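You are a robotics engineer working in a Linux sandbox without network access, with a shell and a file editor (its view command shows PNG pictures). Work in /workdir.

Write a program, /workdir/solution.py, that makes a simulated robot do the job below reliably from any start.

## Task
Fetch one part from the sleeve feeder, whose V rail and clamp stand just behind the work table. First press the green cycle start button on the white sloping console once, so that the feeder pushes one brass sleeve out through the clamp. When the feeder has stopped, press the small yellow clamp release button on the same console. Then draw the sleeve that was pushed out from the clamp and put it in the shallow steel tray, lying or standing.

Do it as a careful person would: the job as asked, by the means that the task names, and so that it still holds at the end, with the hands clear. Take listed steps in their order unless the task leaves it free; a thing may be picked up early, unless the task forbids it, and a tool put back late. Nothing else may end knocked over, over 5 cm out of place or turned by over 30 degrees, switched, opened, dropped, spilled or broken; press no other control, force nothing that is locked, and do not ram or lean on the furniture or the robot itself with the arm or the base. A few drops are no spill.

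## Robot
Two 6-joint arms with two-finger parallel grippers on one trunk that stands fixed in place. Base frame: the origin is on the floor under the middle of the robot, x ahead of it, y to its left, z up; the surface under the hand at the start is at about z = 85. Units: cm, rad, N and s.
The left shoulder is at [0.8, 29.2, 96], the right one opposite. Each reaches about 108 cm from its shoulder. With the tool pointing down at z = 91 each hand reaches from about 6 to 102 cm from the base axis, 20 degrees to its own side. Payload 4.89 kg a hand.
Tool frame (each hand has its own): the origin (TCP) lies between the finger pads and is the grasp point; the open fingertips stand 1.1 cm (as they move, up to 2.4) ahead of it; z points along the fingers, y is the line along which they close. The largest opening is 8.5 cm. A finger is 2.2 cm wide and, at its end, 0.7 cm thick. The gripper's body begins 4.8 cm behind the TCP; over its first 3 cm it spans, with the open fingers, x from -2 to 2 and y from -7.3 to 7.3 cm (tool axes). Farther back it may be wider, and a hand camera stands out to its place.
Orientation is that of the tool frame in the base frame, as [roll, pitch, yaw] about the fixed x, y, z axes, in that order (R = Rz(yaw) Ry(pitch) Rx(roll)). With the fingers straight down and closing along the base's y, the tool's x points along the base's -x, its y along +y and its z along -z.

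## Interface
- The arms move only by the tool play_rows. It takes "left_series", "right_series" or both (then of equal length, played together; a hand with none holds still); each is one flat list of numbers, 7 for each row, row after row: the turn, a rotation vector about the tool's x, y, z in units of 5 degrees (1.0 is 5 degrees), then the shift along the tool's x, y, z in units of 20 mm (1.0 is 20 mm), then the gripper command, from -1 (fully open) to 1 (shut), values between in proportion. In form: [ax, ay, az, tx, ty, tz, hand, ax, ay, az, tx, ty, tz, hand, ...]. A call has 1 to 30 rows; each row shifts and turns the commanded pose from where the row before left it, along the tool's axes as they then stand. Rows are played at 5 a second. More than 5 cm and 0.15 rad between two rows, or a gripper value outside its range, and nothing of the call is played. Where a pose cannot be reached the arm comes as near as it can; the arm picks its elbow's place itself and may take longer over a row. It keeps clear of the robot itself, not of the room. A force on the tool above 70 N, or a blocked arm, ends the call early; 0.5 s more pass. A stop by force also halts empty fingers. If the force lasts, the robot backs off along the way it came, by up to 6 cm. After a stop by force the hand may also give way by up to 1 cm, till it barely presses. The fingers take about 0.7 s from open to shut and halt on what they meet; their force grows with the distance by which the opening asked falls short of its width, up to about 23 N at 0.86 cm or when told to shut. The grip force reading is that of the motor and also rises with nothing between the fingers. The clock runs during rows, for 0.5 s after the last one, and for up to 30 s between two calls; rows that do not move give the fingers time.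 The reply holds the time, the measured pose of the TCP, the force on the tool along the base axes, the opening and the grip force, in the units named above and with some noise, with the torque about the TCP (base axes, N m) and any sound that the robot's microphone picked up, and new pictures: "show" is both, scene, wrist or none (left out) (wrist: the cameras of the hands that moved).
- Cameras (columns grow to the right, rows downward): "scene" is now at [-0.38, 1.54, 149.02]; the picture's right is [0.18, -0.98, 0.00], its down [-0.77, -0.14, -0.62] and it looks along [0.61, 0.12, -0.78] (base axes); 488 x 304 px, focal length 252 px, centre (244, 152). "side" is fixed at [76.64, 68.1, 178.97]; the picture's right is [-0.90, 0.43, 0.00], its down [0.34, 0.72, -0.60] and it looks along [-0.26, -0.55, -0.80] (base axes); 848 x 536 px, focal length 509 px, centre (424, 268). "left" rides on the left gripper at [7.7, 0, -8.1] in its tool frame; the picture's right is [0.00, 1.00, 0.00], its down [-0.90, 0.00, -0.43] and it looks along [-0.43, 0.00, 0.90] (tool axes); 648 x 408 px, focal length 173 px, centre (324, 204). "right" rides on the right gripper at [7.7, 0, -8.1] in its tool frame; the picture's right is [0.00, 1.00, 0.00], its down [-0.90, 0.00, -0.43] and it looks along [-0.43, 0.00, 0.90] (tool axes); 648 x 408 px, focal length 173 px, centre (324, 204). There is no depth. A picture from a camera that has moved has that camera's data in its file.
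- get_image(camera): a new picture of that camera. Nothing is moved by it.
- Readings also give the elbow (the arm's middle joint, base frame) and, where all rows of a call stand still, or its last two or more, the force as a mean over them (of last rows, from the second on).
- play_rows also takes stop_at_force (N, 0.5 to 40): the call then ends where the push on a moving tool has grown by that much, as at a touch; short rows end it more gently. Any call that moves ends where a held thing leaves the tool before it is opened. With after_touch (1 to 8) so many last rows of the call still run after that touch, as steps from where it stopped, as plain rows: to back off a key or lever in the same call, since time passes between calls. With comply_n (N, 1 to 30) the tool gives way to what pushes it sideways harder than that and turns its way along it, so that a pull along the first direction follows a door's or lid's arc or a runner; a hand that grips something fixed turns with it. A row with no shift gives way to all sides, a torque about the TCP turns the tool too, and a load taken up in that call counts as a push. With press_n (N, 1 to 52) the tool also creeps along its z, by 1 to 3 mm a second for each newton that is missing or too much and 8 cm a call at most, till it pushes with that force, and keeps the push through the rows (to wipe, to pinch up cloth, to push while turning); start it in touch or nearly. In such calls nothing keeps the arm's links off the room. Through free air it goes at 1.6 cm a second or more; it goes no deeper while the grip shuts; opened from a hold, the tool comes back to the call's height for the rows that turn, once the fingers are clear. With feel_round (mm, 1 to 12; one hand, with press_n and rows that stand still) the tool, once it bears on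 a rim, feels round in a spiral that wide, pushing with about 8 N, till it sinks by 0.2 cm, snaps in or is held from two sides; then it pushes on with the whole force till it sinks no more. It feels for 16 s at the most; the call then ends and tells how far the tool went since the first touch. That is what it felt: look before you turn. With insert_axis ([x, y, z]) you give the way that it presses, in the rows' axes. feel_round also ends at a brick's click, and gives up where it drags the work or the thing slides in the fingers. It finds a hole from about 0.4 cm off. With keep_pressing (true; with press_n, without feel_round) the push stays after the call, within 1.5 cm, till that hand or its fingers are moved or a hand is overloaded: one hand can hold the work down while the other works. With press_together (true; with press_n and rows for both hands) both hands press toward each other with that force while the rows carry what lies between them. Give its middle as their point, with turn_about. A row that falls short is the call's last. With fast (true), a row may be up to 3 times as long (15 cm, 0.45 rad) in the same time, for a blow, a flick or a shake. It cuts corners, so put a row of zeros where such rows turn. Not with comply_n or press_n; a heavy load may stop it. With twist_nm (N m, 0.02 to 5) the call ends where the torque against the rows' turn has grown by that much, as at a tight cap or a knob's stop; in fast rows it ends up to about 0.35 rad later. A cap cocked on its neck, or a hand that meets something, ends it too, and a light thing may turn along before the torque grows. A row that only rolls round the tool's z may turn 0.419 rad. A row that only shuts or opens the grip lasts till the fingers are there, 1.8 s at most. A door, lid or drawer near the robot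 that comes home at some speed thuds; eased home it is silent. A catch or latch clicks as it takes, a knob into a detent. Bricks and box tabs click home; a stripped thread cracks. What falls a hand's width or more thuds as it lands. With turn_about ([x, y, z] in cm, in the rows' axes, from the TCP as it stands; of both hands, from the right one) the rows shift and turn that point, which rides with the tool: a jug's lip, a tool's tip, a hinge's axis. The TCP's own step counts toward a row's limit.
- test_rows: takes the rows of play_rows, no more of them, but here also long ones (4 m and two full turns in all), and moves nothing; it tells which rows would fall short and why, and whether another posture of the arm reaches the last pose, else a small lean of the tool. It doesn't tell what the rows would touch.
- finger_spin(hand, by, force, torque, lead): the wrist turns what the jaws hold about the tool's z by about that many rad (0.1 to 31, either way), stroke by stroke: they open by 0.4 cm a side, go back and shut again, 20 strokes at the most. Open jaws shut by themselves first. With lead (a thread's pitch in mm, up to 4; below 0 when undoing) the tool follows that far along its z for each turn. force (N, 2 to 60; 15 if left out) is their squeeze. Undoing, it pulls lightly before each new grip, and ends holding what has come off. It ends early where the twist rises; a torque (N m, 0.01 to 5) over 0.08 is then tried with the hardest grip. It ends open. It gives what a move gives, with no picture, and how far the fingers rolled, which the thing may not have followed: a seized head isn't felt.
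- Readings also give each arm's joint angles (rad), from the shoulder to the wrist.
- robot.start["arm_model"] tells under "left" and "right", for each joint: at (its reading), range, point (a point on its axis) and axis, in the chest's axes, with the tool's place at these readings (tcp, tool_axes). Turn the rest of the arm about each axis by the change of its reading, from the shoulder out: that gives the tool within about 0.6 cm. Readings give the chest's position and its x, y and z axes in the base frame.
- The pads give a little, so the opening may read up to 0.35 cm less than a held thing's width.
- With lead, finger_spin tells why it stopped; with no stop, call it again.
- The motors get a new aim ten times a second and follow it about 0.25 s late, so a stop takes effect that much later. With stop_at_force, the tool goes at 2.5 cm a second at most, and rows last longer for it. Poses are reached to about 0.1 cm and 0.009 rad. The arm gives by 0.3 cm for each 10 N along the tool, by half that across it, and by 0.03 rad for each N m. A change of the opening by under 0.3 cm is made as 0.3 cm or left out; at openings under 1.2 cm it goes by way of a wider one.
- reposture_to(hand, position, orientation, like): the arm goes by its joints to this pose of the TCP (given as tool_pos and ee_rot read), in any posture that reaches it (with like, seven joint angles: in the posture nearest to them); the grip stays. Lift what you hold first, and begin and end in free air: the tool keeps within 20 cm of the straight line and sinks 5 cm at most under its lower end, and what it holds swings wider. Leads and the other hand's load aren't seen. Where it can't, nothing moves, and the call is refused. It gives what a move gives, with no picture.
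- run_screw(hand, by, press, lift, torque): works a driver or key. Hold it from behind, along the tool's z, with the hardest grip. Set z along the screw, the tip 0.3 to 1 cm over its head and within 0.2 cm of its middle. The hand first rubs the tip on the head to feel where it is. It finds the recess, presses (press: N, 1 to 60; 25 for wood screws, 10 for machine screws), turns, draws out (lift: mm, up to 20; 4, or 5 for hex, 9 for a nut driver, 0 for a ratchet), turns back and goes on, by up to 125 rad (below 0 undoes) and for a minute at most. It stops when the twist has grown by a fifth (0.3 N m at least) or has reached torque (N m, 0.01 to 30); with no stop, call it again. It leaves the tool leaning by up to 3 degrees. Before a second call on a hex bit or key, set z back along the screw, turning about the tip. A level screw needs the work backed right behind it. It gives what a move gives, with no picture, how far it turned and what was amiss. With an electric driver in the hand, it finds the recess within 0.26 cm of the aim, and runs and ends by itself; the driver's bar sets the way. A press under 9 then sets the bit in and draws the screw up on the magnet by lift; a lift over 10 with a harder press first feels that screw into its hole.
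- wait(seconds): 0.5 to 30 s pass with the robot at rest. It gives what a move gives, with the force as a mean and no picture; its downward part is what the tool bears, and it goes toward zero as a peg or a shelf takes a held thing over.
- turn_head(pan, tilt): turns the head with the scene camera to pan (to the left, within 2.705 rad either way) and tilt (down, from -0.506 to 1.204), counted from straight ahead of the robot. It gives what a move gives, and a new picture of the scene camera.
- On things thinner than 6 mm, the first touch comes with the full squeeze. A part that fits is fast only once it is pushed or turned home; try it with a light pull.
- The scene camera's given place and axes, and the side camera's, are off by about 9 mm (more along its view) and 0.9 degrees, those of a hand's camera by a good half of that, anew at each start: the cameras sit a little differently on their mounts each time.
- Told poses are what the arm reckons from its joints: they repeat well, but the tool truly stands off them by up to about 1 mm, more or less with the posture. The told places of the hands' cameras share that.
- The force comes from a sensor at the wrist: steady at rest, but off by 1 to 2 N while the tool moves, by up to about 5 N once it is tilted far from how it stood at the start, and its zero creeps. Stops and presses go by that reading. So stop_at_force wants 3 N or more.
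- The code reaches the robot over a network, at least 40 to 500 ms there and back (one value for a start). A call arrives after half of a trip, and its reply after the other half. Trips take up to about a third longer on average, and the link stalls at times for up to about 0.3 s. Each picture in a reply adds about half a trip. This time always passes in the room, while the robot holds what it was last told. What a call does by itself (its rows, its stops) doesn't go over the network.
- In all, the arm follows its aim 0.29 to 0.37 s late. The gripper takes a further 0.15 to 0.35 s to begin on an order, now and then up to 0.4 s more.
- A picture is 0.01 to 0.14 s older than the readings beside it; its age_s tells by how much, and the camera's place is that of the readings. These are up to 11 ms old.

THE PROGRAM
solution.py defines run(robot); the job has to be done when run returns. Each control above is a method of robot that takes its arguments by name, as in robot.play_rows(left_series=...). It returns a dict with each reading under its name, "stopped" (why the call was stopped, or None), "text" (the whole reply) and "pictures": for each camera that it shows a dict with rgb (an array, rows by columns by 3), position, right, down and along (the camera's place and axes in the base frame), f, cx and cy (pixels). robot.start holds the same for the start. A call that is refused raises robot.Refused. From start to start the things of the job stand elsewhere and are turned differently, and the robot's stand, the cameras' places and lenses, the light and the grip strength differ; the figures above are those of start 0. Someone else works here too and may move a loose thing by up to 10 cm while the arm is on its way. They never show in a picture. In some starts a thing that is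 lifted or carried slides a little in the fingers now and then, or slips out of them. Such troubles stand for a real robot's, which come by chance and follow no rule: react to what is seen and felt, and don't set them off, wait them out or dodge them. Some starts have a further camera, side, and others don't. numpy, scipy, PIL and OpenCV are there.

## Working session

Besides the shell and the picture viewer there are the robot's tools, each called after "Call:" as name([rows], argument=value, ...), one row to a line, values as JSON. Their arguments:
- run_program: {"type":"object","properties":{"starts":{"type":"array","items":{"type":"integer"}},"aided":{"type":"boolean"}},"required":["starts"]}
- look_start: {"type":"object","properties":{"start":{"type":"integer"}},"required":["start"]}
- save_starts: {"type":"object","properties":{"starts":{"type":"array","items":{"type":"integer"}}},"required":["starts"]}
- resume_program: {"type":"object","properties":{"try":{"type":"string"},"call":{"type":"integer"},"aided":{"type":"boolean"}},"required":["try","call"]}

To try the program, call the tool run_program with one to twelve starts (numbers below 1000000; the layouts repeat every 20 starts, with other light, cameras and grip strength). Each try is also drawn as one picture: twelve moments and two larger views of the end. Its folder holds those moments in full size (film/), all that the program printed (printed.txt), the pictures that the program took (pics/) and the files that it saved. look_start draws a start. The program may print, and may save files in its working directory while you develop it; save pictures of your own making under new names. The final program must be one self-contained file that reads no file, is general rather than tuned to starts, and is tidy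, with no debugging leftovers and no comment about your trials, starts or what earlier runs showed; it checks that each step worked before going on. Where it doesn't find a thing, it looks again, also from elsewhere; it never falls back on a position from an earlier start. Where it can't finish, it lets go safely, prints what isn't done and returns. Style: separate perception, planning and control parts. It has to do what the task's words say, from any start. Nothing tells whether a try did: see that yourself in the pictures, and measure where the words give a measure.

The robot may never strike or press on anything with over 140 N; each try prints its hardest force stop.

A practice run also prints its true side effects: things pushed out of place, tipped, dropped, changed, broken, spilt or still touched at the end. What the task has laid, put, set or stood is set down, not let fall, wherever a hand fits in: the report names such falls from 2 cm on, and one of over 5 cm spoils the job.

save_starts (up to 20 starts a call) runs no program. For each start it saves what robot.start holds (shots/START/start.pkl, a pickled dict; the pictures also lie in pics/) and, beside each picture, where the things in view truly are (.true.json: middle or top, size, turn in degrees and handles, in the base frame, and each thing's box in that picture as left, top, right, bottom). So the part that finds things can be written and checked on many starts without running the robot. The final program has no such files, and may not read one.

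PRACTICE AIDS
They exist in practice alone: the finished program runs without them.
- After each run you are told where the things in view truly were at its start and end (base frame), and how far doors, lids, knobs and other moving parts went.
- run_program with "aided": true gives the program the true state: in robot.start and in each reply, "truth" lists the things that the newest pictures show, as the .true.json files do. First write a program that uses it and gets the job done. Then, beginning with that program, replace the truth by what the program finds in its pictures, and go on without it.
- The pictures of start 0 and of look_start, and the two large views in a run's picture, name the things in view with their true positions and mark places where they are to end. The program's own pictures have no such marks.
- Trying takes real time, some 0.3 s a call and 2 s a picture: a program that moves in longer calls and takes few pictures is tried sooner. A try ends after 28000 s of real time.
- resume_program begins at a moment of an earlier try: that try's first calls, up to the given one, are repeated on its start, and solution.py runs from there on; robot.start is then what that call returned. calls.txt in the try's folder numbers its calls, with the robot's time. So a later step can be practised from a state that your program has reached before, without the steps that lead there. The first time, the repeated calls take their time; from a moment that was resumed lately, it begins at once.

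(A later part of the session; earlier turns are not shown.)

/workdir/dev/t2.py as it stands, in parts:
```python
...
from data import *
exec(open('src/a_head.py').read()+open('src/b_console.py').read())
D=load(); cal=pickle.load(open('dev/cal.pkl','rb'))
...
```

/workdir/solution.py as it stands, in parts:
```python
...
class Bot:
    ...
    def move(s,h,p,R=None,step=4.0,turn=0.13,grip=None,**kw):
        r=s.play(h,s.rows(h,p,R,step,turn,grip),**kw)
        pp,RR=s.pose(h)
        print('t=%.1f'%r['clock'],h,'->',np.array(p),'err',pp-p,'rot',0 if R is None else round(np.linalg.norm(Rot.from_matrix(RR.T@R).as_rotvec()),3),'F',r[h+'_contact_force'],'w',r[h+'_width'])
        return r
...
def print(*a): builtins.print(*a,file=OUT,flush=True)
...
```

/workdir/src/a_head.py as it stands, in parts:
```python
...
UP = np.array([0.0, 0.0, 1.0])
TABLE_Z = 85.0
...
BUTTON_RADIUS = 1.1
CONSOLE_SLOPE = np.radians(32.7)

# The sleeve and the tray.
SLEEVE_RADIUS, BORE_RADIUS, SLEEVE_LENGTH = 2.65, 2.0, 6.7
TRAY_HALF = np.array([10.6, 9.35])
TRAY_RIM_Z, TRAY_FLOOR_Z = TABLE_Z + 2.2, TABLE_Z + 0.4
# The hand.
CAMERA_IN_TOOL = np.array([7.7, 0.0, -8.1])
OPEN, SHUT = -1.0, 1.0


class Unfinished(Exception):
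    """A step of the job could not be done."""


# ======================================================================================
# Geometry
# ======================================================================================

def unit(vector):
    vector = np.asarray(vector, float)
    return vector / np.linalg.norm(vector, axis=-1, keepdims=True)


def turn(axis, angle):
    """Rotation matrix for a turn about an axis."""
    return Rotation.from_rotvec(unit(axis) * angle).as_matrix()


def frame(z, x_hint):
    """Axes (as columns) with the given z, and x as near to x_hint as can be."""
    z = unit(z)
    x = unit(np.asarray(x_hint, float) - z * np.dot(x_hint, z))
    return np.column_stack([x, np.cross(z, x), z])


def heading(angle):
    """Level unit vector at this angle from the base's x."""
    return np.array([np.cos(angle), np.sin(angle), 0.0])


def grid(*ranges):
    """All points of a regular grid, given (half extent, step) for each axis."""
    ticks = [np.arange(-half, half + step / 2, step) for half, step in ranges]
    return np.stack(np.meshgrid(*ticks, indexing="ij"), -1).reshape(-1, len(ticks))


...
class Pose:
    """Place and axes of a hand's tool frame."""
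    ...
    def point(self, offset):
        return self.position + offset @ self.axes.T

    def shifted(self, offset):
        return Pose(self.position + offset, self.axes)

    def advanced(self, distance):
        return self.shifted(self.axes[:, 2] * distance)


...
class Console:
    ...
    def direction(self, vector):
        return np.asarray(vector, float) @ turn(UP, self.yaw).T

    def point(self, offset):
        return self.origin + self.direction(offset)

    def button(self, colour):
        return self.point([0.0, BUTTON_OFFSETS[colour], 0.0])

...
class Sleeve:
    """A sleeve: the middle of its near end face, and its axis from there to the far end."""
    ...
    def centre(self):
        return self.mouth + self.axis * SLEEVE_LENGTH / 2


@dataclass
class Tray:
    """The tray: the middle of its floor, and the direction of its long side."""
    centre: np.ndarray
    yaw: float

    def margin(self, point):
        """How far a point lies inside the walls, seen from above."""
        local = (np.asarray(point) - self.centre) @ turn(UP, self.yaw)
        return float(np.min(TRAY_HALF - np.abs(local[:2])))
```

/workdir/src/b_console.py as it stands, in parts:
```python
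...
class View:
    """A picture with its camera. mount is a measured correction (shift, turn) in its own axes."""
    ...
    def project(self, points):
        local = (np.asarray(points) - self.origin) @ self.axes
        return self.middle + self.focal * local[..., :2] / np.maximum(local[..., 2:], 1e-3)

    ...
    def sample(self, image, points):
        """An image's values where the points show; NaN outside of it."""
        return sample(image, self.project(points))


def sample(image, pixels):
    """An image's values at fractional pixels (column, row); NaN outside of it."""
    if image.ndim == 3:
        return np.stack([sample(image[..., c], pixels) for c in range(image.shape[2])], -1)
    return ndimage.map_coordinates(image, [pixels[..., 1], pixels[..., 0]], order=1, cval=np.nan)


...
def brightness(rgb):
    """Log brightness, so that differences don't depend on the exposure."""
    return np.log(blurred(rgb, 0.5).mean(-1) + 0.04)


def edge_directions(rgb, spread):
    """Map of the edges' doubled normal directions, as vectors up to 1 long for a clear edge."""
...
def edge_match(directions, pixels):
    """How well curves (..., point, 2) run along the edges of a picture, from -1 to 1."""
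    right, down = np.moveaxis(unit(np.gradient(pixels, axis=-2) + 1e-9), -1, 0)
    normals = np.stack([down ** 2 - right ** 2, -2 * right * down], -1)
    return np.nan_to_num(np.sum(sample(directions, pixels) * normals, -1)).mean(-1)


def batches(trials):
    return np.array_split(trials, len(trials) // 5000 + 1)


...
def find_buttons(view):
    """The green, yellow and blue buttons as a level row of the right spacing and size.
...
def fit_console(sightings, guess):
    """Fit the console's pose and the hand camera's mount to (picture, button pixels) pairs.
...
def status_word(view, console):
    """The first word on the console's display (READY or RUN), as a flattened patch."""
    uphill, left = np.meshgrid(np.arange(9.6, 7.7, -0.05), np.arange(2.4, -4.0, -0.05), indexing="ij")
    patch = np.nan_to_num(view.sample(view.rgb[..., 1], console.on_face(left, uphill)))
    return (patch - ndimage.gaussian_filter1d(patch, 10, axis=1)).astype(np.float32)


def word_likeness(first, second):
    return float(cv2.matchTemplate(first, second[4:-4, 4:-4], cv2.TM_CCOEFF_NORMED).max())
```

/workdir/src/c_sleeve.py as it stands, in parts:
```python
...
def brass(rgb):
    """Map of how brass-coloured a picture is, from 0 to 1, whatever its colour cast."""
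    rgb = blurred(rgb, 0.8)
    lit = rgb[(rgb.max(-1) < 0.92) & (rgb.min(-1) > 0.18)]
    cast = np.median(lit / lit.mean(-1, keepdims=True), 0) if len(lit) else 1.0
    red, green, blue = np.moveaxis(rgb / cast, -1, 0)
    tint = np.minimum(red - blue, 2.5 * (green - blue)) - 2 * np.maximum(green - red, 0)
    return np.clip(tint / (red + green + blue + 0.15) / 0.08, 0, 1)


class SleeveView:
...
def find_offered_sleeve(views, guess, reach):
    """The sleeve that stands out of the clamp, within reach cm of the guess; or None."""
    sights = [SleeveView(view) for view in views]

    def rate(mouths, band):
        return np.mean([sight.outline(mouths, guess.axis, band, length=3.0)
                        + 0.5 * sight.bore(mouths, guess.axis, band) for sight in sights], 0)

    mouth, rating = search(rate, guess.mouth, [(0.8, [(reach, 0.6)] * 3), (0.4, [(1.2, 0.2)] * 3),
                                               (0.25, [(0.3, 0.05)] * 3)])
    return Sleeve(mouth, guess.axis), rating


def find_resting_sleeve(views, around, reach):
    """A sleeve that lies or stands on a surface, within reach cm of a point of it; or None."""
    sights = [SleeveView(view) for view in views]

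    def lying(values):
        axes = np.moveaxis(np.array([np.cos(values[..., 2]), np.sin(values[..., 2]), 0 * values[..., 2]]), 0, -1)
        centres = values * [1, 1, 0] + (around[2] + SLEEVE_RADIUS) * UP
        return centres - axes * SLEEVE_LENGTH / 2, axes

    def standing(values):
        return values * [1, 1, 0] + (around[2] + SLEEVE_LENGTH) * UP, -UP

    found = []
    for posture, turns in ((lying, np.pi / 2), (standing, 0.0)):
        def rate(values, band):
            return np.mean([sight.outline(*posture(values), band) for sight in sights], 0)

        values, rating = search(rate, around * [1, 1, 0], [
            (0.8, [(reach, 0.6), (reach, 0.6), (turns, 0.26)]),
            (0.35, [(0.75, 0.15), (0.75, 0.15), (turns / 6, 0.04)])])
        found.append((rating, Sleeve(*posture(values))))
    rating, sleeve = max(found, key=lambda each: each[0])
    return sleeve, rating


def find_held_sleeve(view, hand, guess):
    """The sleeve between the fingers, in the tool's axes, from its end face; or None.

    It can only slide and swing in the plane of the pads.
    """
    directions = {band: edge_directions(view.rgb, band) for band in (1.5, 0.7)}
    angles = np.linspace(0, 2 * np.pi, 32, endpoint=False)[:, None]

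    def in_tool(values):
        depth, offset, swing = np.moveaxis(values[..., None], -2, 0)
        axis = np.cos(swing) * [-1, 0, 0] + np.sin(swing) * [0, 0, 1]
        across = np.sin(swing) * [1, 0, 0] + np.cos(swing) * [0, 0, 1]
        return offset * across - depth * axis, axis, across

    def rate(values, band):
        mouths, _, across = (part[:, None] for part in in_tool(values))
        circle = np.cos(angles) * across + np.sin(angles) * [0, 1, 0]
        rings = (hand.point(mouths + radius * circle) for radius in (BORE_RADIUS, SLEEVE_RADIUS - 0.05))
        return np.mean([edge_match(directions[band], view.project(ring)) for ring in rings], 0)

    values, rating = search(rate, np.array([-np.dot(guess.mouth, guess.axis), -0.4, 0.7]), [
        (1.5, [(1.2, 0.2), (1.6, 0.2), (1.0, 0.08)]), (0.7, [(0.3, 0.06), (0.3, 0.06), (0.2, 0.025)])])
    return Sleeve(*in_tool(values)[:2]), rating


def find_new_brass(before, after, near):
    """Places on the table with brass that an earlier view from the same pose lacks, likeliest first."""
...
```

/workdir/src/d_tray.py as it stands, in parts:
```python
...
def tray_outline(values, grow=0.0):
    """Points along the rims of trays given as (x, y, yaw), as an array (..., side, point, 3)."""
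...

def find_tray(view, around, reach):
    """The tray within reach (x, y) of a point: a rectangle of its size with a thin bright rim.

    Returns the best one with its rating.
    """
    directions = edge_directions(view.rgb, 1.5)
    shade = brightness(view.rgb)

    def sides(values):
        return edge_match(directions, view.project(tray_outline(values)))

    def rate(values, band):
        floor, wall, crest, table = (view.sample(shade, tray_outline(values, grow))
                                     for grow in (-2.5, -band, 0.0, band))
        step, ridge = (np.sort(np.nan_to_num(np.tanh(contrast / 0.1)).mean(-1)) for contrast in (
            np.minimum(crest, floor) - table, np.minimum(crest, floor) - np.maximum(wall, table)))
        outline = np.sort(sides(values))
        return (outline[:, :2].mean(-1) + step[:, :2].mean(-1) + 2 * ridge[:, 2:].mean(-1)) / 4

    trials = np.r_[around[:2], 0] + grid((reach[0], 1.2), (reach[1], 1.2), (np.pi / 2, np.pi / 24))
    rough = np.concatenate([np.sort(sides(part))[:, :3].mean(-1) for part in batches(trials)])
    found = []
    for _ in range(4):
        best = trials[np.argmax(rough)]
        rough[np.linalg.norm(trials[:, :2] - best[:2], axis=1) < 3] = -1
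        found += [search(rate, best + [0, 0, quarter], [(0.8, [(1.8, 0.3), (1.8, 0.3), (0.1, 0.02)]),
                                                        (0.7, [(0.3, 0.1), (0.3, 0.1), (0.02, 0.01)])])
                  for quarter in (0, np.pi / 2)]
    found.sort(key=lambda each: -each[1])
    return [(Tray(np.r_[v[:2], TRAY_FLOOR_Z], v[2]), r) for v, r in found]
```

View /workdir/dev/s.png

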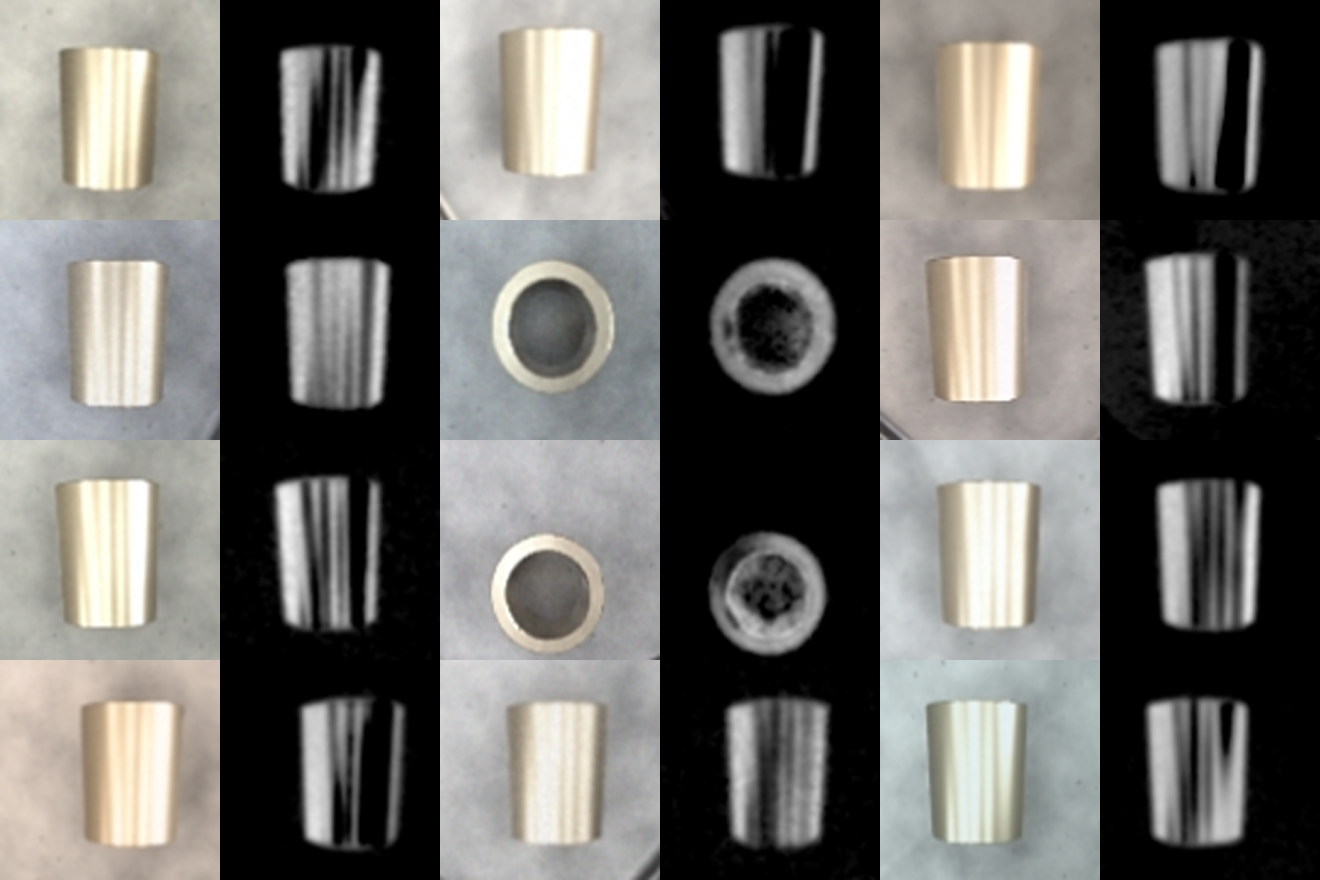

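```bash
cd /workdir && python - <<'EOF'
s=open('src/c_sleeve.py').read()
s=s.replace('''    """Map of how brass-coloured a picture is, from 0 to 1, whatever its colour cast."""''','''    """Map of how brass-coloured a picture is, from 0 to 1, with the glints filled in."""''')
s=s.replace('''    return np.clip(tint / (red + green + blue + 0.15) / 0.08, 0, 1)''','''    tint = np.clip(tint / (red + green + blue + 0.15) / 0.07, 0, 1)
    return cv2.morphologyEx(tint, cv2.MORPH_CLOSE, cv2.getStructuringElement(cv2.MORPH_ELLIPSE, (9, 9)))''')
s=s.replace("return Sleeve(mouth, guess.axis), rating","return Sleeve(mouth, guess.axis) if rating > 0.7 else None")
s=s.replace("    return sleeve, rating","    return sleeve if rating > 0.35 else None")
s=s.replace("return Sleeve(*in_tool(values)[:2]), rating","return Sleeve(*in_tool(values)[:2]) if rating > 0.45 else None")
s=s.replace('''        axes = np.moveaxis(np.array([np.cos(values[..., 2]), np.sin(values[..., 2]), 0 * values[..., 2]]), 0, -1)
''','''        axes = heading(values[..., 2])
''')
open('src/c_sleeve.py','w').write(s)
s=open('src/a_head.py').read()
s=s.replace("return np.array([np.cos(angle), np.sin(angle), 0.0])","return np.stack([np.cos(angle), np.sin(angle), np.zeros_like(angle)], -1)")
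s=s.replace('''CONSOLE_SLOPE = np.radians(32.7)
''','''CONSOLE_SLOPE = np.radians(32.7)
DISPLAY_OFFSET = np.array([3.8, -3.0, 2.9])
OUTLET_OFFSET = np.array([11.0, 25.0, 9.0])  # where the search for the feeder's outlet begins
''')
s=s.replace('''CAMERA_IN_TOOL = np.array([7.7, 0.0, -8.1])
OPEN, SHUT = -1.0, 1.0
''','''CAMERA_IN_TOOL = np.array([7.7, 0.0, -8.1])
FULL_OPENING = 8.5
''')
s=s.replace('''    """A step of the job could not be done."""
''','''    """A step of the job could not be done."""


class Slipped(Exception):
    """The sleeve has left the fingers."""
''')
s=s.replace('''        return self.mouth + self.axis * SLEEVE_LENGTH / 2
''','''        return self.mouth + self.axis * SLEEVE_LENGTH / 2

    @property
    def standing(self):
        return abs(self.axis[2]) > 0.7

    def seen_from(self, pose):
        return Sleeve((self.mouth - pose.position) @ pose.axes, self.axis @ pose.axes)
''')
open('src/a_head.py','w').write(s)
s=open('src/d_tray.py').read()
i=s.index("def find_tray")
s=s[:i]+'''def find_tray(view, around, reach):
    """The tray within reach (x, y) of a point, or None.

    It is a rectangle of the right size, lighter than the table, whose far sides show a bright
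    rim over a darker inner wall; a flat plate has no such rim.
    """
    directions, shade = edge_directions(view.rgb, 1.5), brightness(view.rgb)

    def sides(values):
        return np.sort(edge_match(directions, view.project(tray_outline(values))))

    def rate(values, band):
        floor, wall, rim, table = (view.sample(shade, tray_outline(values, grow))
                                   for grow in (-2.5, -band, 0.0, band))
        step, ridge = (np.sort(np.nan_to_num(np.tanh((np.minimum(rim, floor) - dark) / 0.1)).mean(-1))
                       for dark in (table, np.maximum(wall, table)))
        return (sides(values)[:, :2] + step[:, :2] + 2 * ridge[:, 2:]).mean(-1) / 4

    trials = around * [1, 1, 0] + grid((reach[0], 1.2), (reach[1], 1.2), (np.pi / 2, np.pi / 24))
    rough = np.concatenate([sides(part)[:, :3].mean(-1) for part in batches(trials)])
    stages = [(0.8, [(1.8, 0.3), (1.8, 0.3), (0.1, 0.02)]), (0.7, [(0.3, 0.1), (0.3, 0.1), (0.02, 0.01)])]
    found = []
    for _ in range(4):
        best = trials[np.argmax(rough)]
        rough[np.linalg.norm(trials[:, :2] - best[:2], axis=1) < 3] = -1
        found += [search(rate, best + [0, 0, quarter], stages) for quarter in (0, np.pi / 2)]
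    (x, y, yaw), rating = max(found, key=lambda each: each[1])
    return Tray(np.array([x, y, TRAY_FLOOR_Z]), yaw) if rating > 0.55 else None
'''
open('src/d_tray.py','w').write(s)
EOF
cat > src/e_plan.py <<'EOF'


# ======================================================================================
# Planning
# ======================================================================================

DOWN = frame(-UP, [-1, 0, 0])
RIGHT_REST = Pose(np.array([42.0, -42.0, 130.0]), DOWN)
RIGHT_LOOKOUTS = [Pose(np.array(place), DOWN) for place in ([40.0, -25.0, 135.0], [55.0, -32.0, 132.0])]
LEFT_OVERVIEW = Pose(np.array([50.0, 15.0, 126.0]), DOWN)
CONSOLE_LOOKOUTS = [Pose(np.array(place), frame(toward, [-1, 0, 0])) for place, toward in (
    ([60.0, 12.0, 126.0], [0.75, -0.2, -0.63]), ([64.0, 0.0, 124.0], [0.7, -0.1, -0.7]),
    ([60.0, 30.0, 126.0], [0.75, 0.0, -0.63]), ([56.0, -12.0, 128.0], [0.7, -0.3, -0.65]),
    ([70.0, 15.0, 128.0], [0.55, -0.2, -0.8]))]
TABLE_MIDDLE, TABLE_REACH = np.array([52.0, 5.0, TABLE_Z]), (30.0, 54.0)
LEFT_SHOULDER = np.array([6.0, 42.0, 96.0])  # on the axis about which the left arm swings

# The sleeve can only be taken by its end. With the hand leaning this far, the lower finger
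# bears it, so that it doesn't swing down between the pads.
CARRY_LEAN = np.radians(60)
CARRY_Z = TABLE_Z + 21.5
END_GRIP = Sleeve(np.array([1.1, 0.0, -0.5]), np.array([-1.0, 0.0, 0.0]))  # in the tool's axes


def looking_at(console, target, direction, distance, roll=0.0):
    """Hand pose that shows a point (in the console's axes) in the part clear of the fingers."""
    axes = turn(UP, console.yaw) @ frame(direction, [-1, 0, -0.3]) @ turn(UP, np.radians(roll))
    return Pose(console.point(target) - axes @ (distance * unit([-0.17, 0, 0.985]) + CAMERA_IN_TOOL), axes)


def survey_poses(console):
    """Views of the button row from several sides and rolls, to tell its place from camera error."""
    return [looking_at(console, [0, -11, 0], *view) for view in (
        ([0.62, -0.1, -0.74], 27, -80), ([0.72, -0.1, -0.68], 21, -20),
        ([0.5, -0.3, -0.8], 21, 25), ([0.62, -0.25, -0.74], 27, 85))]


def display_pose(console):
    """Shows both the display and the feeder's outlet."""
    return looking_at(console, DISPLAY_OFFSET, [0.6, -0.1, -0.8], 19)


def button_pose(console, colour):
    """The tool on the top of a button, pointing the way it is pressed."""
    return Pose(console.button(colour) - 0.4 * console.push, frame(console.push, console.direction([-1, 0, 0])))


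def leaning(bearing, lean):
    """Tool axes with a level x, and the fingers swung up from straight down toward a bearing."""
    return frame(heading(bearing) * np.sin(lean) - UP * np.cos(lean), heading(bearing - np.pi / 2))


def end_grasp(sleeve):
    """Takes the sleeve in the clamp by its free end."""
    axes = leaning(np.arctan2(-sleeve.axis[0], sleeve.axis[1]), CARRY_LEAN)
    return Pose(sleeve.mouth - axes @ END_GRIP.mouth, axes)


def outlet_view(sleeve, back, ahead, up=0.0):
    """The grasp pose drawn back, and moved out ahead of the sleeve's mouth."""
    return end_grasp(sleeve).advanced(-back).shifted(up * UP - ahead * sleeve.axis)


def overhead_views(place):
    """Two views down on a place, from its left and from its right."""
    return [Pose(np.r_[place[:2] + [5, side], TABLE_Z + 23], DOWN) for side in (11, -11)]


def top_grasps(sleeve):
    """Takes a loose sleeve from above: by its end faces if it lies, round its top if it stands."""
    if sleeve.standing:
        return [Pose(sleeve.centre + 1.5 * UP, turn(UP, angle) @ DOWN) for angle in (0, 0.8, -0.8)]
    across = np.cross(sleeve.axis, UP)
    return [Pose(sleeve.centre + 1.3 * UP, frame(-UP, hint))
            for hint in sorted((across, -across), key=lambda hint: hint[0])]


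def carry_bearings(tray):
    """Bearings for the leaning hand at the tray; the first keep the wrist away from the trunk."""
    way = tray.centre - LEFT_SHOULDER
    return np.arctan2(way[1], way[0]) - np.radians([110, 125, 95, 80, 140, 60, 30])


def over(held, spot, axes, gap):
    """Hand pose at which the held sleeve clears a spot on a level surface by gap cm."""
    rise = abs(np.dot(axes[2], held.axis))
    height = SLEEVE_RADIUS * np.sqrt(max(1 - rise ** 2, 0)) + SLEEVE_LENGTH / 2 * rise
    return Pose(spot + (height + gap) * UP - axes @ held.centre, axes)


def tray_approach(tray, bearing):
    """Just short of the tray, from where the carrying hand's camera sees all of it."""
    return Pose(np.r_[(tray.centre - 14 * heading(bearing))[:2], CARRY_Z], leaning(bearing, CARRY_LEAN))


def lowering(held, tray, bearing):
    """Poses that bring a sleeve in the end grip to 1 cm over the tray's floor.

    The hand rights itself only at the last, and makes up for a swing of the sleeve in the pads.
    """
    swing = np.degrees(np.arctan2(held.axis[2], -held.axis[0]))
    if swing < 55:
        pitch, stages = -min(swing, 25), ((60, 13), (45, 6), (45, 2.4), (22, 1.8), (0, 1))
    else:
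        pitch, stages = min(90 - swing, 30), ((60, 14), (0, 10), (0, 1))
    levelled = turn([0, 1, 0], np.radians(pitch))
    return [over(held, tray.centre, leaning(bearing, np.radians(lean)) @ levelled, gap) for lean, gap in stages]
EOF
cat > src/f_control.py <<'EOF'


# ======================================================================================
# Control
# ======================================================================================

class Body:
    """The robot with its newest readings."""

    def __init__(self, robot):
        self.robot, self.readings = robot, robot.start

    def call(self, name, **arguments):
        self.readings = getattr(self.robot, name)(**arguments)
        return self.readings

    def wait(self, seconds):
        self.call("wait", seconds=seconds)

    def head_view(self, target):
        """Turn the head to a point and take a picture."""
        way = target - self.robot.start["pictures"]["scene"]["position"]
        reply = self.call("turn_head", pan=float(np.arctan2(way[1], way[0])),
                          tilt=float(min(np.arctan2(-way[2], np.hypot(*way[:2])), 1.2)))
        return View(reply["pictures"]["scene"])


class Hand:
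    """One arm with its gripper and camera."""

    ROWS_PER_CALL = 30

    def __init__(self, body, side):
        self.body, self.side = body, side
        self.mount = np.zeros(6)
        self.command = -1.0
        self.held_width = None

    @property
    def pose(self):
        readings = self.body.readings
        return Pose(np.array(readings[f"{self.side}_tool_pos"], float),
                    Rotation.from_euler("xyz", readings[f"{self.side}_ee_rot"]).as_matrix())

    @property
    def width(self):
        return self.body.readings[f"{self.side}_width"]

    def view(self):
        return View(self.body.robot.get_image(camera=self.side)["pictures"][self.side], self.mount)

    def view_from(self, pose):
        self.travel(pose)
        return self.view()

    def rows(self, poses, step, swing=0.13):
        """Rows for straight moves through the poses, of step cm and swing rad at the most."""
        rows = []
        for start, end in zip([self.pose, *poses], poses):
            shift = end.position - start.position
            rotation = Rotation.from_matrix(start.axes.T @ end.axes).as_rotvec()
            count = int(max(np.linalg.norm(shift) / step, np.linalg.norm(rotation) / swing)) + 1
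            for index in range(count):
                axes = start.axes @ Rotation.from_rotvec(rotation * index / count).as_matrix()
                rows.append([*np.degrees(rotation) / count / 5, *shift @ axes / count / 2, self.command])
        return rows

    def series(self, rows):
        return {f"{self.side}_series": [float(value) for row in rows for value in row]}

    def can_follow(self, *poses):
        reply = self.body.robot.test_rows(**self.series(self.rows(poses, step=12.0, swing=0.4)))
        return "every row is in reach" in reply["text"]

    def play(self, rows, **options):
        """Play rows; tells whether they ran to their end."""
        for first in range(0, len(rows), self.ROWS_PER_CALL):
            part = rows[first:first + self.ROWS_PER_CALL]
            stopped = self.body.call("play_rows", **self.series(part), **options)["stopped"]
            if self.held_width and stopped:
                self.body.wait(0.5)
            if self.held_width and self.width < self.held_width - 1.0:
                self.held_width = None
                raise Slipped
            if stopped:
                return False
        return True

    def travel(self, *poses, step=4.0):
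        """Move through free air."""
        if not self.play(self.rows(poses, step)):
            raise Unfinished(f"the {self.side} arm was stopped on its way")
        if np.linalg.norm(self.pose.position - poses[-1].position) > 2.0:
            raise Unfinished(f"the {self.side} arm did not get where it had to go")

    def feel(self, *poses, force, step=0.5):
        """Move slowly; tells whether a resistance of this force ended the move."""
        return not self.play(self.rows(poses, step), stop_at_force=force)

    def poke(self, end, force):
        """Push toward a pose up to this force and come straight back; tells whether it clicked."""
        back = [[0, 0, 0, 0, 0, -0.75, self.command]] * 3
        self.play(self.rows([end], step=0.3) + back, stop_at_force=force, after_touch=len(back))
        return any("heard" in line and "click" in line for line in self.body.readings["text"].splitlines())

    def set_opening(self, width):
        self.command, self.held_width = 1 - 2 * width / FULL_OPENING, None
        self.play([[0] * 6 + [self.command]] * 2)

    def grasp(self, width):
        """Shut the fingers; tells whether they hold something of this width."""
        self.set_opening(0.0)
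        if abs(self.width - width) < 0.6:
            self.held_width = self.width
        return self.held_width is not None

    def rise(self, height):
        """Go straight up to this height, if the hand is below it."""
        if self.pose.position[2] < height:
            self.travel(self.pose.shifted((height - self.pose.position[2]) * UP), step=3.0)


class Job:
    """The steps of the job, each with its check."""

    def __init__(self, robot):
        self.body = Body(robot)
        self.left, self.right = Hand(self.body, "left"), Hand(self.body, "right")
        self.to_do = ["press cycle start", "press clamp release", "draw the sleeve", "put it in the tray"]
        self.console = self.tray = self.empty_table = None

    def do(self):
        self.look_over_table()
        self.locate_console()
        outlet = self.run_feeder()
        sleeve = self.locate_offered_sleeve(outlet)
        self.release_clamp()
        self.deliver(sleeve)

    def done(self, step):
        if step in self.to_do:
            self.to_do.remove(step)

    # ---- Looking ---------------------------------------------------------------------

    def table_views(self):
        """The table from both hands, always from the same two poses."""
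        self.right.travel(RIGHT_REST)
        return [self.left.view_from(LEFT_OVERVIEW), self.right.view()]

    def look_over_table(self):
        self.empty_table = self.table_views()
        self.locate_tray(self.empty_table[0])

    def locate_tray(self, first_view):
        """Find the tray in a view or else from elsewhere; tells whether it is where it last was."""
        last = self.tray

        def views():
            yield first_view
            yield self.right.view()
            yield self.body.head_view(last.centre if last else TABLE_MIDDLE)
            for pose in RIGHT_LOOKOUTS:
                yield self.right.view_from(pose)

        for view in views():
            tray = last and find_tray(view, last.centre, (12, 12)) or find_tray(view, TABLE_MIDDLE, TABLE_REACH)
            if tray:
                self.tray = tray
                return last is not None and np.linalg.norm(tray.centre - last.centre) < 4
        raise Unfinished("the tray was not found")

    def locate_console(self):
        """Sight the buttons twice from afar, then measure them and the camera's mount from close by."""
        sighted = []
        for pose in CONSOLE_LOOKOUTS:
            found = find_buttons(self.left.view_from(pose))
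            if not found:
                continue
            rough = found[1]
            if any(np.linalg.norm(rough.origin - other.origin) < 4 for other in sighted):
                if self.survey_console(rough):
                    return
                self.left.rise(LEFT_OVERVIEW.position[2])
            sighted.append(rough)
        raise Unfinished("the console's buttons were not found")

    def survey_console(self, rough):
        sightings = []
        for pose in [self.left.pose, *survey_poses(rough)]:
            if self.left.can_follow(pose):
                view = self.left.view_from(pose)
                found = find_buttons(view)
                if found and np.linalg.norm(found[1].origin - rough.origin) < 5:
                    sightings.append((view.picture, found[0]))
        if len(sightings) < 4:
            return False
        console, mount, residual = fit_console(sightings, rough)
        if residual < 1.0:
            self.console, self.left.mount = console, mount
        return residual < 1.0

    def expected_sleeve(self):
        return Sleeve(self.console.point(OUTLET_OFFSET), self.console.direction([0, 1, 0]))

    def locate_offered_sleeve(self, first_view):
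        """Find the pushed-out sleeve from afar, then measure it on the way in."""
        expected = self.expected_sleeve()
        for reach, offsets in ((6, (20, 8, 2)), (9, (20, 14, 10)), (12, (26, 5, 8))):
            views = [first_view, self.left.view_from(outlet_view(expected, *offsets))]
            rough = find_offered_sleeve(views, expected, reach)
            if rough:
                views += [self.left.view_from(outlet_view(rough, *near)) for near in ((10, 6), (7, 0))]
                sleeve = find_offered_sleeve(views, rough, 1.2)
                if sleeve:
                    return sleeve
        raise Unfinished("no sleeve was seen standing out of the clamp")

    # ---- The console -----------------------------------------------------------------

    def press(self, hand, colour, force):
        """One short press with shut fingers; tells whether the button clicked."""
        top = button_pose(self.console, colour)
        hand.set_opening(0.0)
        if not hand.can_follow(top.advanced(-12), top):
            raise Unfinished(f"the {colour} button is out of reach")
        hand.travel(top.advanced(-12), top.advanced(-5))
        clicked = hand.poke(top.advanced(-0.8), force)
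        hand.travel(top.advanced(-14))
        hand.set_opening(FULL_OPENING)
        return clicked

    def run_feeder(self):
        """Start one cycle and wait for its end. Returns a view of the outlet at rest."""
        watch = display_pose(self.console)
        ready = status_word(self.left.view_from(watch), self.console)
        for force in (13, 18):
            clicked = self.press(self.left, "green", force)
            self.left.travel(watch)
            ran, view = self.await_ready(ready)
            if clicked or ran or find_offered_sleeve([view], self.expected_sleeve(), 3):
                self.done("press cycle start")
                return view
        raise Unfinished("the feeder did not start")

    def await_ready(self, ready):
        """Wait till the display has shown READY for a while. Returns whether it ran, and the view."""
        ran, calm = False, 0
        for _ in range(30):
            view = self.left.view()
            idle = word_likeness(ready, status_word(view, self.console)) > 0.7
            ran, calm = ran or not idle, calm + 1 if idle else 0
            if calm >= (2 if ran else 5):
                return ran, view
            self.body.wait(2.0)
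        raise Unfinished("the feeder did not stop")

    def release_clamp(self):
        clicked = any(self.press(self.right, "yellow", force) for force in (13, 18))
        self.right.travel(RIGHT_REST)
        if not clicked:
            raise Unfinished("the clamp release button did not click")
        self.done("press clamp release")

    # ---- The sleeve ------------------------------------------------------------------

    def deliver(self, sleeve):
        """Bring the sleeve from the clamp to the tray, and pick it up again if it gets away."""
        for attempt in range(4):
            try:
                if attempt == 0:
                    self.draw(sleeve)
                    self.carry_to_tray()
                elif self.pick_up(sleeve):
                    self.lift_into_tray(sleeve.seen_from(self.left.pose))
                slipped = False
            except Slipped:
                slipped = True
                print("The sleeve slipped out of the fingers; looking for it.")
            sleeve = self.locate_loose_sleeve(in_tray_first=not slipped)
            if self.tray.margin(sleeve.centre) > 2.0 and (not slipped or attempt == 3):
                self.done("put it in the tray")
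                return
        raise Unfinished("the sleeve did not end in the tray")

    def draw(self, sleeve):
        grasp = self.take_by_end(sleeve)
        drawn = grasp.shifted(-6.0 * sleeve.axis)
        if self.left.feel(drawn, force=15):
            self.left.feel(grasp, force=25)
            self.release_clamp()
            if self.left.feel(drawn, force=15):
                self.left.feel(grasp, force=25)
                self.left.set_opening(FULL_OPENING)
                self.left.travel(grasp.advanced(-15), step=2.0)
                raise Unfinished("the clamp still holds the sleeve")
        self.done("draw the sleeve")
        self.left.travel(drawn.shifted(self.console.direction([-15, 0, 2])), step=2.0)

    def take_by_end(self, sleeve):
        for _ in range(3):
            grasp = end_grasp(sleeve)
            self.left.travel(grasp.advanced(-7))
            if not self.left.feel(grasp, force=6, step=1.0) and self.left.grasp(2 * SLEEVE_RADIUS):
                return grasp
            self.left.set_opening(FULL_OPENING)
            self.left.travel(grasp.advanced(-10), step=2.0)
            sleeve = self.locate_offered_sleeve(self.left.view_from(display_pose(self.console)))
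        raise Unfinished("the sleeve could not be grasped")

    def carry_to_tray(self):
        held = END_GRIP
        for _ in range(4):
            bearing = self.choose_bearing(held)
            self.left.travel(tray_approach(self.tray, bearing), step=3.0)
            view = self.left.view()
            held = find_held_sleeve(view, self.left.pose, END_GRIP) or held
            if self.locate_tray(view) and self.set_down(lowering(held, self.tray, bearing)):
                return
        raise Unfinished("the sleeve could not be set down in the tray")

    def choose_bearing(self, held):
        for bearing in carry_bearings(self.tray):
            if self.left.can_follow(tray_approach(self.tray, bearing), *lowering(held, self.tray, bearing)):
                return bearing
        raise Unfinished("the tray is out of reach")

    def set_down(self, poses):
        """Go down through poses that end 1 cm short, feel for the floor and let go there.

        Backs out with the sleeve and returns False if the floor isn't where it should be.
        """
        self.left.travel(*poses[:2], step=2.5)
        if not self.left.feel(*poses[2:], force=10):
            if self.left.feel(poses[-1].shifted(-2.2 * UP), force=7, step=0.25):
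                if self.left.pose.position[2] < poses[-1].position[2] + 0.2:
                    self.left.set_opening(min(self.left.width + 2.0, FULL_OPENING))
                    return True
        self.left.travel(poses[1], poses[0], step=2.0)
        return False

    def locate_loose_sleeve(self, in_tray_first):
        """Find the sleeve in the tray, or wherever brass has turned up on the table."""
        last_place = self.left.pose.position
        self.left.rise(CARRY_Z + 2)
        self.left.set_opening(FULL_OPENING)
        if in_tray_first:
            sleeve = self.inspect(self.tray.centre, reach=9)
            if sleeve and self.tray.margin(sleeve.centre) > 0:
                return sleeve
        self.left.rise(LEFT_OVERVIEW.position[2])
        for _ in range(2):
            self.body.wait(3.0)
            views = self.table_views()
            self.locate_tray(views[0])
            for before, after in zip(self.empty_table, views):
                for place in find_new_brass(before, after, last_place)[:2]:
                    sleeve = self.inspect(place, reach=4.2)
                    if sleeve:
                        return sleeve
        raise Unfinished("the sleeve got away and was not found again")

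    def inspect(self, place, reach):
        """Look closely for a sleeve at rest near a place, on the tray's floor or on the table."""
        poses = overhead_views(place)
        if not self.left.can_follow(*poses):
            return None
        views = [self.left.view_from(pose) for pose in poses]
        self.tray = find_tray(views[-1], self.tray.centre, (12, 12)) or self.tray
        surface = TRAY_FLOOR_Z if self.tray.margin(place) > 0 else TABLE_Z
        return find_resting_sleeve(views, np.r_[place[:2], surface], reach)

    def pick_up(self, sleeve):
        """Grasp a loose sleeve from above; tells whether it is in the fingers."""
        for grasp in top_grasps(sleeve):
            high = Pose(np.r_[grasp.position[:2], CARRY_Z], grasp.axes)
            if self.left.can_follow(high, grasp):
                self.left.travel(high, grasp.advanced(-7))
                blocked = self.left.feel(grasp, force=4)
                if not blocked and self.left.grasp(2 * SLEEVE_RADIUS if sleeve.standing else SLEEVE_LENGTH):
                    return True
                self.left.set_opening(FULL_OPENING)
                return False
        raise Unfinished("the sleeve lies out of reach")

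    def lift_into_tray(self, held):
        self.left.rise(TABLE_Z + 16)
        for _ in range(4):
            poses = [over(held, self.tray.centre, self.left.pose.axes, gap) for gap in (12, 4, 2.5, 1)]
            self.left.travel(poses[0], step=3.0)
            if self.locate_tray(self.left.view()) and self.set_down(poses):
                return
        raise Unfinished("the sleeve could not be set down in the tray")

    def let_go(self):
        """Lower what the hand still holds till it rests, open, and take the hand clear."""
        try:
            if self.left.held_width:
                if self.tray:
                    self.left.rise(TABLE_Z + 16)
                    spot = np.r_[self.tray.centre[:2], TABLE_Z + 16]
                    self.left.play(self.left.rows([Pose(spot, DOWN)], step=3.0))
                low = Pose(np.r_[self.left.pose.position[:2], TABLE_Z + 2], self.left.pose.axes)
                self.left.feel(low, force=7)
        except Slipped:
            pass
        self.left.set_opening(FULL_OPENING)
        self.left.feel(self.left.pose.advanced(-10), force=10, step=2.0)


def run(robot):
    job = Job(robot)
    try:
        job.do()
        print("Done: the sleeve is in the tray.")
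    except (Unfinished, robot.Refused) as trouble:
        print(f"Stopped, because {trouble}. Not done: {', '.join(job.to_do)}.")
        job.let_go()
EOF
cat > dev/build.py <<'EOF'
import glob,sys
s=''.join(open(f).read() for f in sorted(glob.glob('/workdir/src/[a-z]_*.py')))
for extra in sys.argv[1:]: s+='\n'+open(extra).read()
open('/workdir/solution.py','w').write(s); compile(s,'solution.py','exec')
EOF
cat > dev/trace.py <<'EOF'
# development tracing only
import sys as _sys, pickle as _pk
np.set_printoptions(precision=2,suppress=True,linewidth=200)
_OUT=open('out.txt','w')
def _log(*a): print(*a,file=_OUT,flush=True)
_search=search
def search(rate,centre,stages):
    r=_search(rate,centre,stages); _R.append(r[1]); return r
_R=[]; _PICS=[]
def _wrap(name):
    f=globals()[name]
    def g(*a,**k):
        del _R[:]; r=f(*a,**k)
        _log('   ',name,str(r).replace('array','').replace('\n','')[:260] if name!='find_buttons' else r and r[1],'rating %.2f'%max(_R) if _R else '')
        return r
    globals()[name]=g
for _n in('find_buttons','fit_console','word_likeness','find_offered_sleeve','find_resting_sleeve','find_held_sleeve','find_new_brass','find_tray'): _wrap(_n)
_call=Body.call
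def _c(self,name,**k):
    r=_call(self,name,**k); h='right' if 'right_series' in k else 'left'
    _log('%.1f'%r['clock'],_sys._getframe(2).f_code.co_name,name,h,r[h+'_tool_pos'],'F',r[h+'_contact_force'],'w',r[h+'_width'],r[h+'_grasp_force'],r['stopped'] or '',[l for l in r['text'].split('\n') if 'heard' in l] or '')
    return r
Body.call=_c
_cf=Hand.can_follow
def _c2(self,*p):
    r=_cf(self,*p)
    if not r: _log('    cannot follow',p[-1].position,self.body.robot.test_rows(**self.series(self.rows(p,12.0,0.4)))['text'][:300])
    return r
Hand.can_follow=_c2
EOF
python dev/build.py dev/trace.py && wc solution.py
```

```text
 1048  4999 45892 solution.py
```

Call:
run_program(starts=[26,29])

```text
start 26: the program ran to its end; ended at 121 s after 74 calls; force stops 0; side effects: none; picture: runs/007_start26/film.png
truly, at the start (base frame, cm): cycle start button middle [87.5, 3.2, 95.8], slid to -0.0 (shut 0.0, open 0.4); clamp release button middle [87.5, -12.0, 95.8], slid to -0.0 (shut 0.0, open 0.4); brass sleeve middle [98.5, 38.3, 104.8], turned -180.0 degrees; blank tray top [40.3, 13.6, 85.4], turned 176.0 degrees; turned brass sleeve middle [62.0, 18.0, 88.3], turned 20.0 degrees; turned brass sleeve middle [69.4, 30.0, 88.9], turned -27.0 degrees; steel tray middle [40.3, 13.6, 86.1], turned 176.0 degrees; turned brass sleeve middle [73.5, 17.0, 88.3], turned 67.0 degrees; pocket tray middle [65.5, 37.5, 85.8], turned -90.0 degrees; blue-ringed brass sleeve middle [80.0, 26.5, 88.2], turned -121.0 degrees; turned brass sleeve middle [69.4, 45.0, 88.9], turned -74.0 degrees; parts scale middle [66.5, -1.0, 85.9], turned -90.0 degrees; parts scale tare button middle [57.9, -6.5, 86.9], slid to -0.0 (shut 0.0, open 0.2)
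truly, at the end (base frame, cm): cycle start button middle [87.5, 3.2, 95.8], slid to -0.0 (shut 0.0, open 0.4); clamp release button middle [87.5, -12.0, 95.8], slid to -0.0 (shut 0.0, open 0.4); brass sleeve middle [40.3, 13.5, 88.1], turned 29.0 degrees; blank tray top [40.3, 13.6, 85.4], turned 176.0 degrees; steel tray middle [40.3, 13.6, 86.1], turned 176.0 degrees; parts scale tare button middle [57.9, -6.5, 86.9], slid to -0.0 (shut 0.0, open 0.2); turned brass sleeve middle [62.0, 18.0, 88.3], turned 20.0 degrees; parts scale middle [66.5, -1.0, 85.9], turned -90.0 degrees; gauge plunger middle [66.0, -41.0, 105.2], slid to -0.0 (shut 0.0, open 5.2); turned brass sleeve middle [73.5, 17.0, 88.3], turned 67.0 degrees; cleaning cloth middle [66.0, -22.0, 85.3], its own corners [[59.3, -16.1, 85.1], [59.2, -16.7, 85.3], [59.6, -16.6, 85.4], [59.9, -16.2, 85.6]], 27% lying open; slide back button middle [82.0, 3.2, 92.2], slid to -0.0 (shut 0.0, open 0.4); slide out button middle [82.0, -4.4, 92.2], slid to -0.0 (shut 0.0, open 0.4); turned brass sleeve middle [69.4, 30.0, 88.9], turned -27.0 degrees; ram back button middle [82.0, -12.0, 92.2], slid to -0.0 (shut 0.0, open 0.4); clamp button middle [87.5, -4.4, 95.8], slid to -0.0 (shut 0.0, open 0.4)
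truly, parts that move: cycle start button slides from 0 (shut) to 4 (open) mm: -0 at the start, -0 to -0 on the way, -0 at the end; clamp release button slides from 0 (shut) to 4 (open) mm: -0 at the start, -0 to -0 on the way, -0 at the end; parts scale tare button slides from 0 (shut) to 2 (open) mm: -0 at the start, -0 to -0 on the way, -0 at the end; gauge plunger slides from 0 (shut) to 52 (open) mm: -0 at the start, -0 to -0 on the way, -0 at the end; press lever turns from 0 (shut) to 80 (open) degrees: -0 at the start, -0 to -0 on the way, -0 at the end; slide back button slides from 0 (shut) to 4 (open) mm: -0 at the start, -0 to -0 on the way, -0 at the end; slide out button slides from 0 (shut) to 4 (open) mm: -0 at the start, -0 to -0 on the way, -0 at the end; clamp button slides from 0 (shut) to 4 (open) mm: -0 at the start, -0 to -0 on the way, -0 at the end
Done: the sleeve is in the tray.

start 29: the program ran to its end; ended at 145 s after 74 calls; force stops 0; side effects: none; picture: runs/007_start29/film.png
truly, at the start (base frame, cm): cycle start button middle [82.5, 8.2, 95.8], slid to -0.0 (shut 0.0, open 0.4); clamp release button middle [82.5, -7.0, 95.8], slid to -0.0 (shut 0.0, open 0.4); brass sleeve middle [93.5, 43.3, 104.8], turned -180.0 degrees; blank tray top [36.8, 32.7, 85.4], turned 28.0 degrees; turned brass sleeve middle [64.4, 35.0, 88.9], turned -27.0 degrees; turned brass sleeve middle [57.0, 23.0, 88.3], turned 20.0 degrees; pocket tray middle [60.5, 42.5, 85.8], turned -90.0 degrees; turned brass sleeve middle [64.4, 50.0, 88.9], turned -74.0 degrees; turned brass sleeve middle [68.5, 22.0, 88.3], turned 67.0 degrees; blue-ringed brass sleeve middle [75.0, 31.5, 88.2], turned -121.0 degrees; steel tray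 middle [36.8, 32.7, 86.1], turned 28.0 degrees; gauge plunger middle [61.0, -36.0, 105.2], slid to -0.0 (shut 0.0, open 5.2); brass sleeve middle [57.5, 61.0, 88.3], turned 145.0 degrees; clamp pad middle [93.1, 41.1, 109.2], slid to 0.0 (shut 0.0, open 0.8); brass sleeve middle [68.0, 60.5, 88.3], turned -168.0 degrees; sanding block middle [77.5, 48.0, 86.5], turned -85.0 degrees
truly, at the end (base frame, cm): cycle start button middle [82.5, 8.2, 95.8], slid to -0.0 (shut 0.0, open 0.4); clamp release button middle [82.5, -7.0, 95.8], slid to -0.0 (shut 0.0, open 0.4); brass sleeve middle [37.1, 32.7, 88.1], turned 52.0 degrees; blank tray top [36.8, 32.7, 85.4], turned 28.0 degrees; turned brass sleeve middle [57.0, 23.0, 88.3], turned 20.0 degrees; steel tray middle [36.8, 32.7, 86.1], turned 28.0 degrees; gauge plunger middle [61.0, -36.0, 105.2], slid to -0.0 (shut 0.0, open 5.2); turned brass sleeve middle [64.4, 35.0, 88.9], turned -27.0 degrees; turned brass sleeve middle [68.5, 22.0, 88.3], turned 67.0 degrees; parts scale tare button middle [52.9, -1.5, 86.9], slid to -0.0 (shut 0.0, open 0.2); parts scale middle [61.5, 4.0, 85.9], turned -90.0 degrees; pocket tray middle [60.5, 42.5, 85.8], turned -90.0 degrees; press lever middle [70.7, -62.6, 114.8], turned to -0.0 degrees (shut 0.0, open 80.0); blue-ringed brass sleeve middle [75.0, 31.5, 88.2], turned -121.0 degrees; turned brass sleeve middle [64.4, 50.0, 88.9], turned -74.0 degrees; slide back button middle [77.0, 8.2, 92.2], slid to -0.0 (shut 0.0, open 0.4)
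truly, parts that move: cycle start button slides from 0 (shut) to 4 (open) mm: -0 at the start, -0 to -0 on the way, -0 at the end; clamp release button slides from 0 (shut) to 4 (open) mm: -0 at the start, -0 to -0 on the way, -0 at the end; gauge plunger slides from 0 (shut) to 52 (open) mm: -0 at the start, -0 to -0 on the way, -0 at the end; clamp pad slides from 0 (shut) to 8 (open) mm: 0 at the start, 0 to 3.5 on the way, -0 at the end; press lever turns from 0 (shut) to 80 (open) degrees: -0 at the start, -0 to -0 on the way, -0 at the end; press ram slides from 0 (shut) to 36 (open) mm: 0 at the start, 0 to 0 on the way, 0 at the end; parts scale tare button slides from 0 (shut) to 2 (open) mm: -0 at the start, -0 to -0 on the way, -0 at the end; slide back button slides from 0 (shut) to 4 (open) mm: -0 at the start, -0 to -0 on the way, -0 at the end
Done: the sleeve is in the tray.
```

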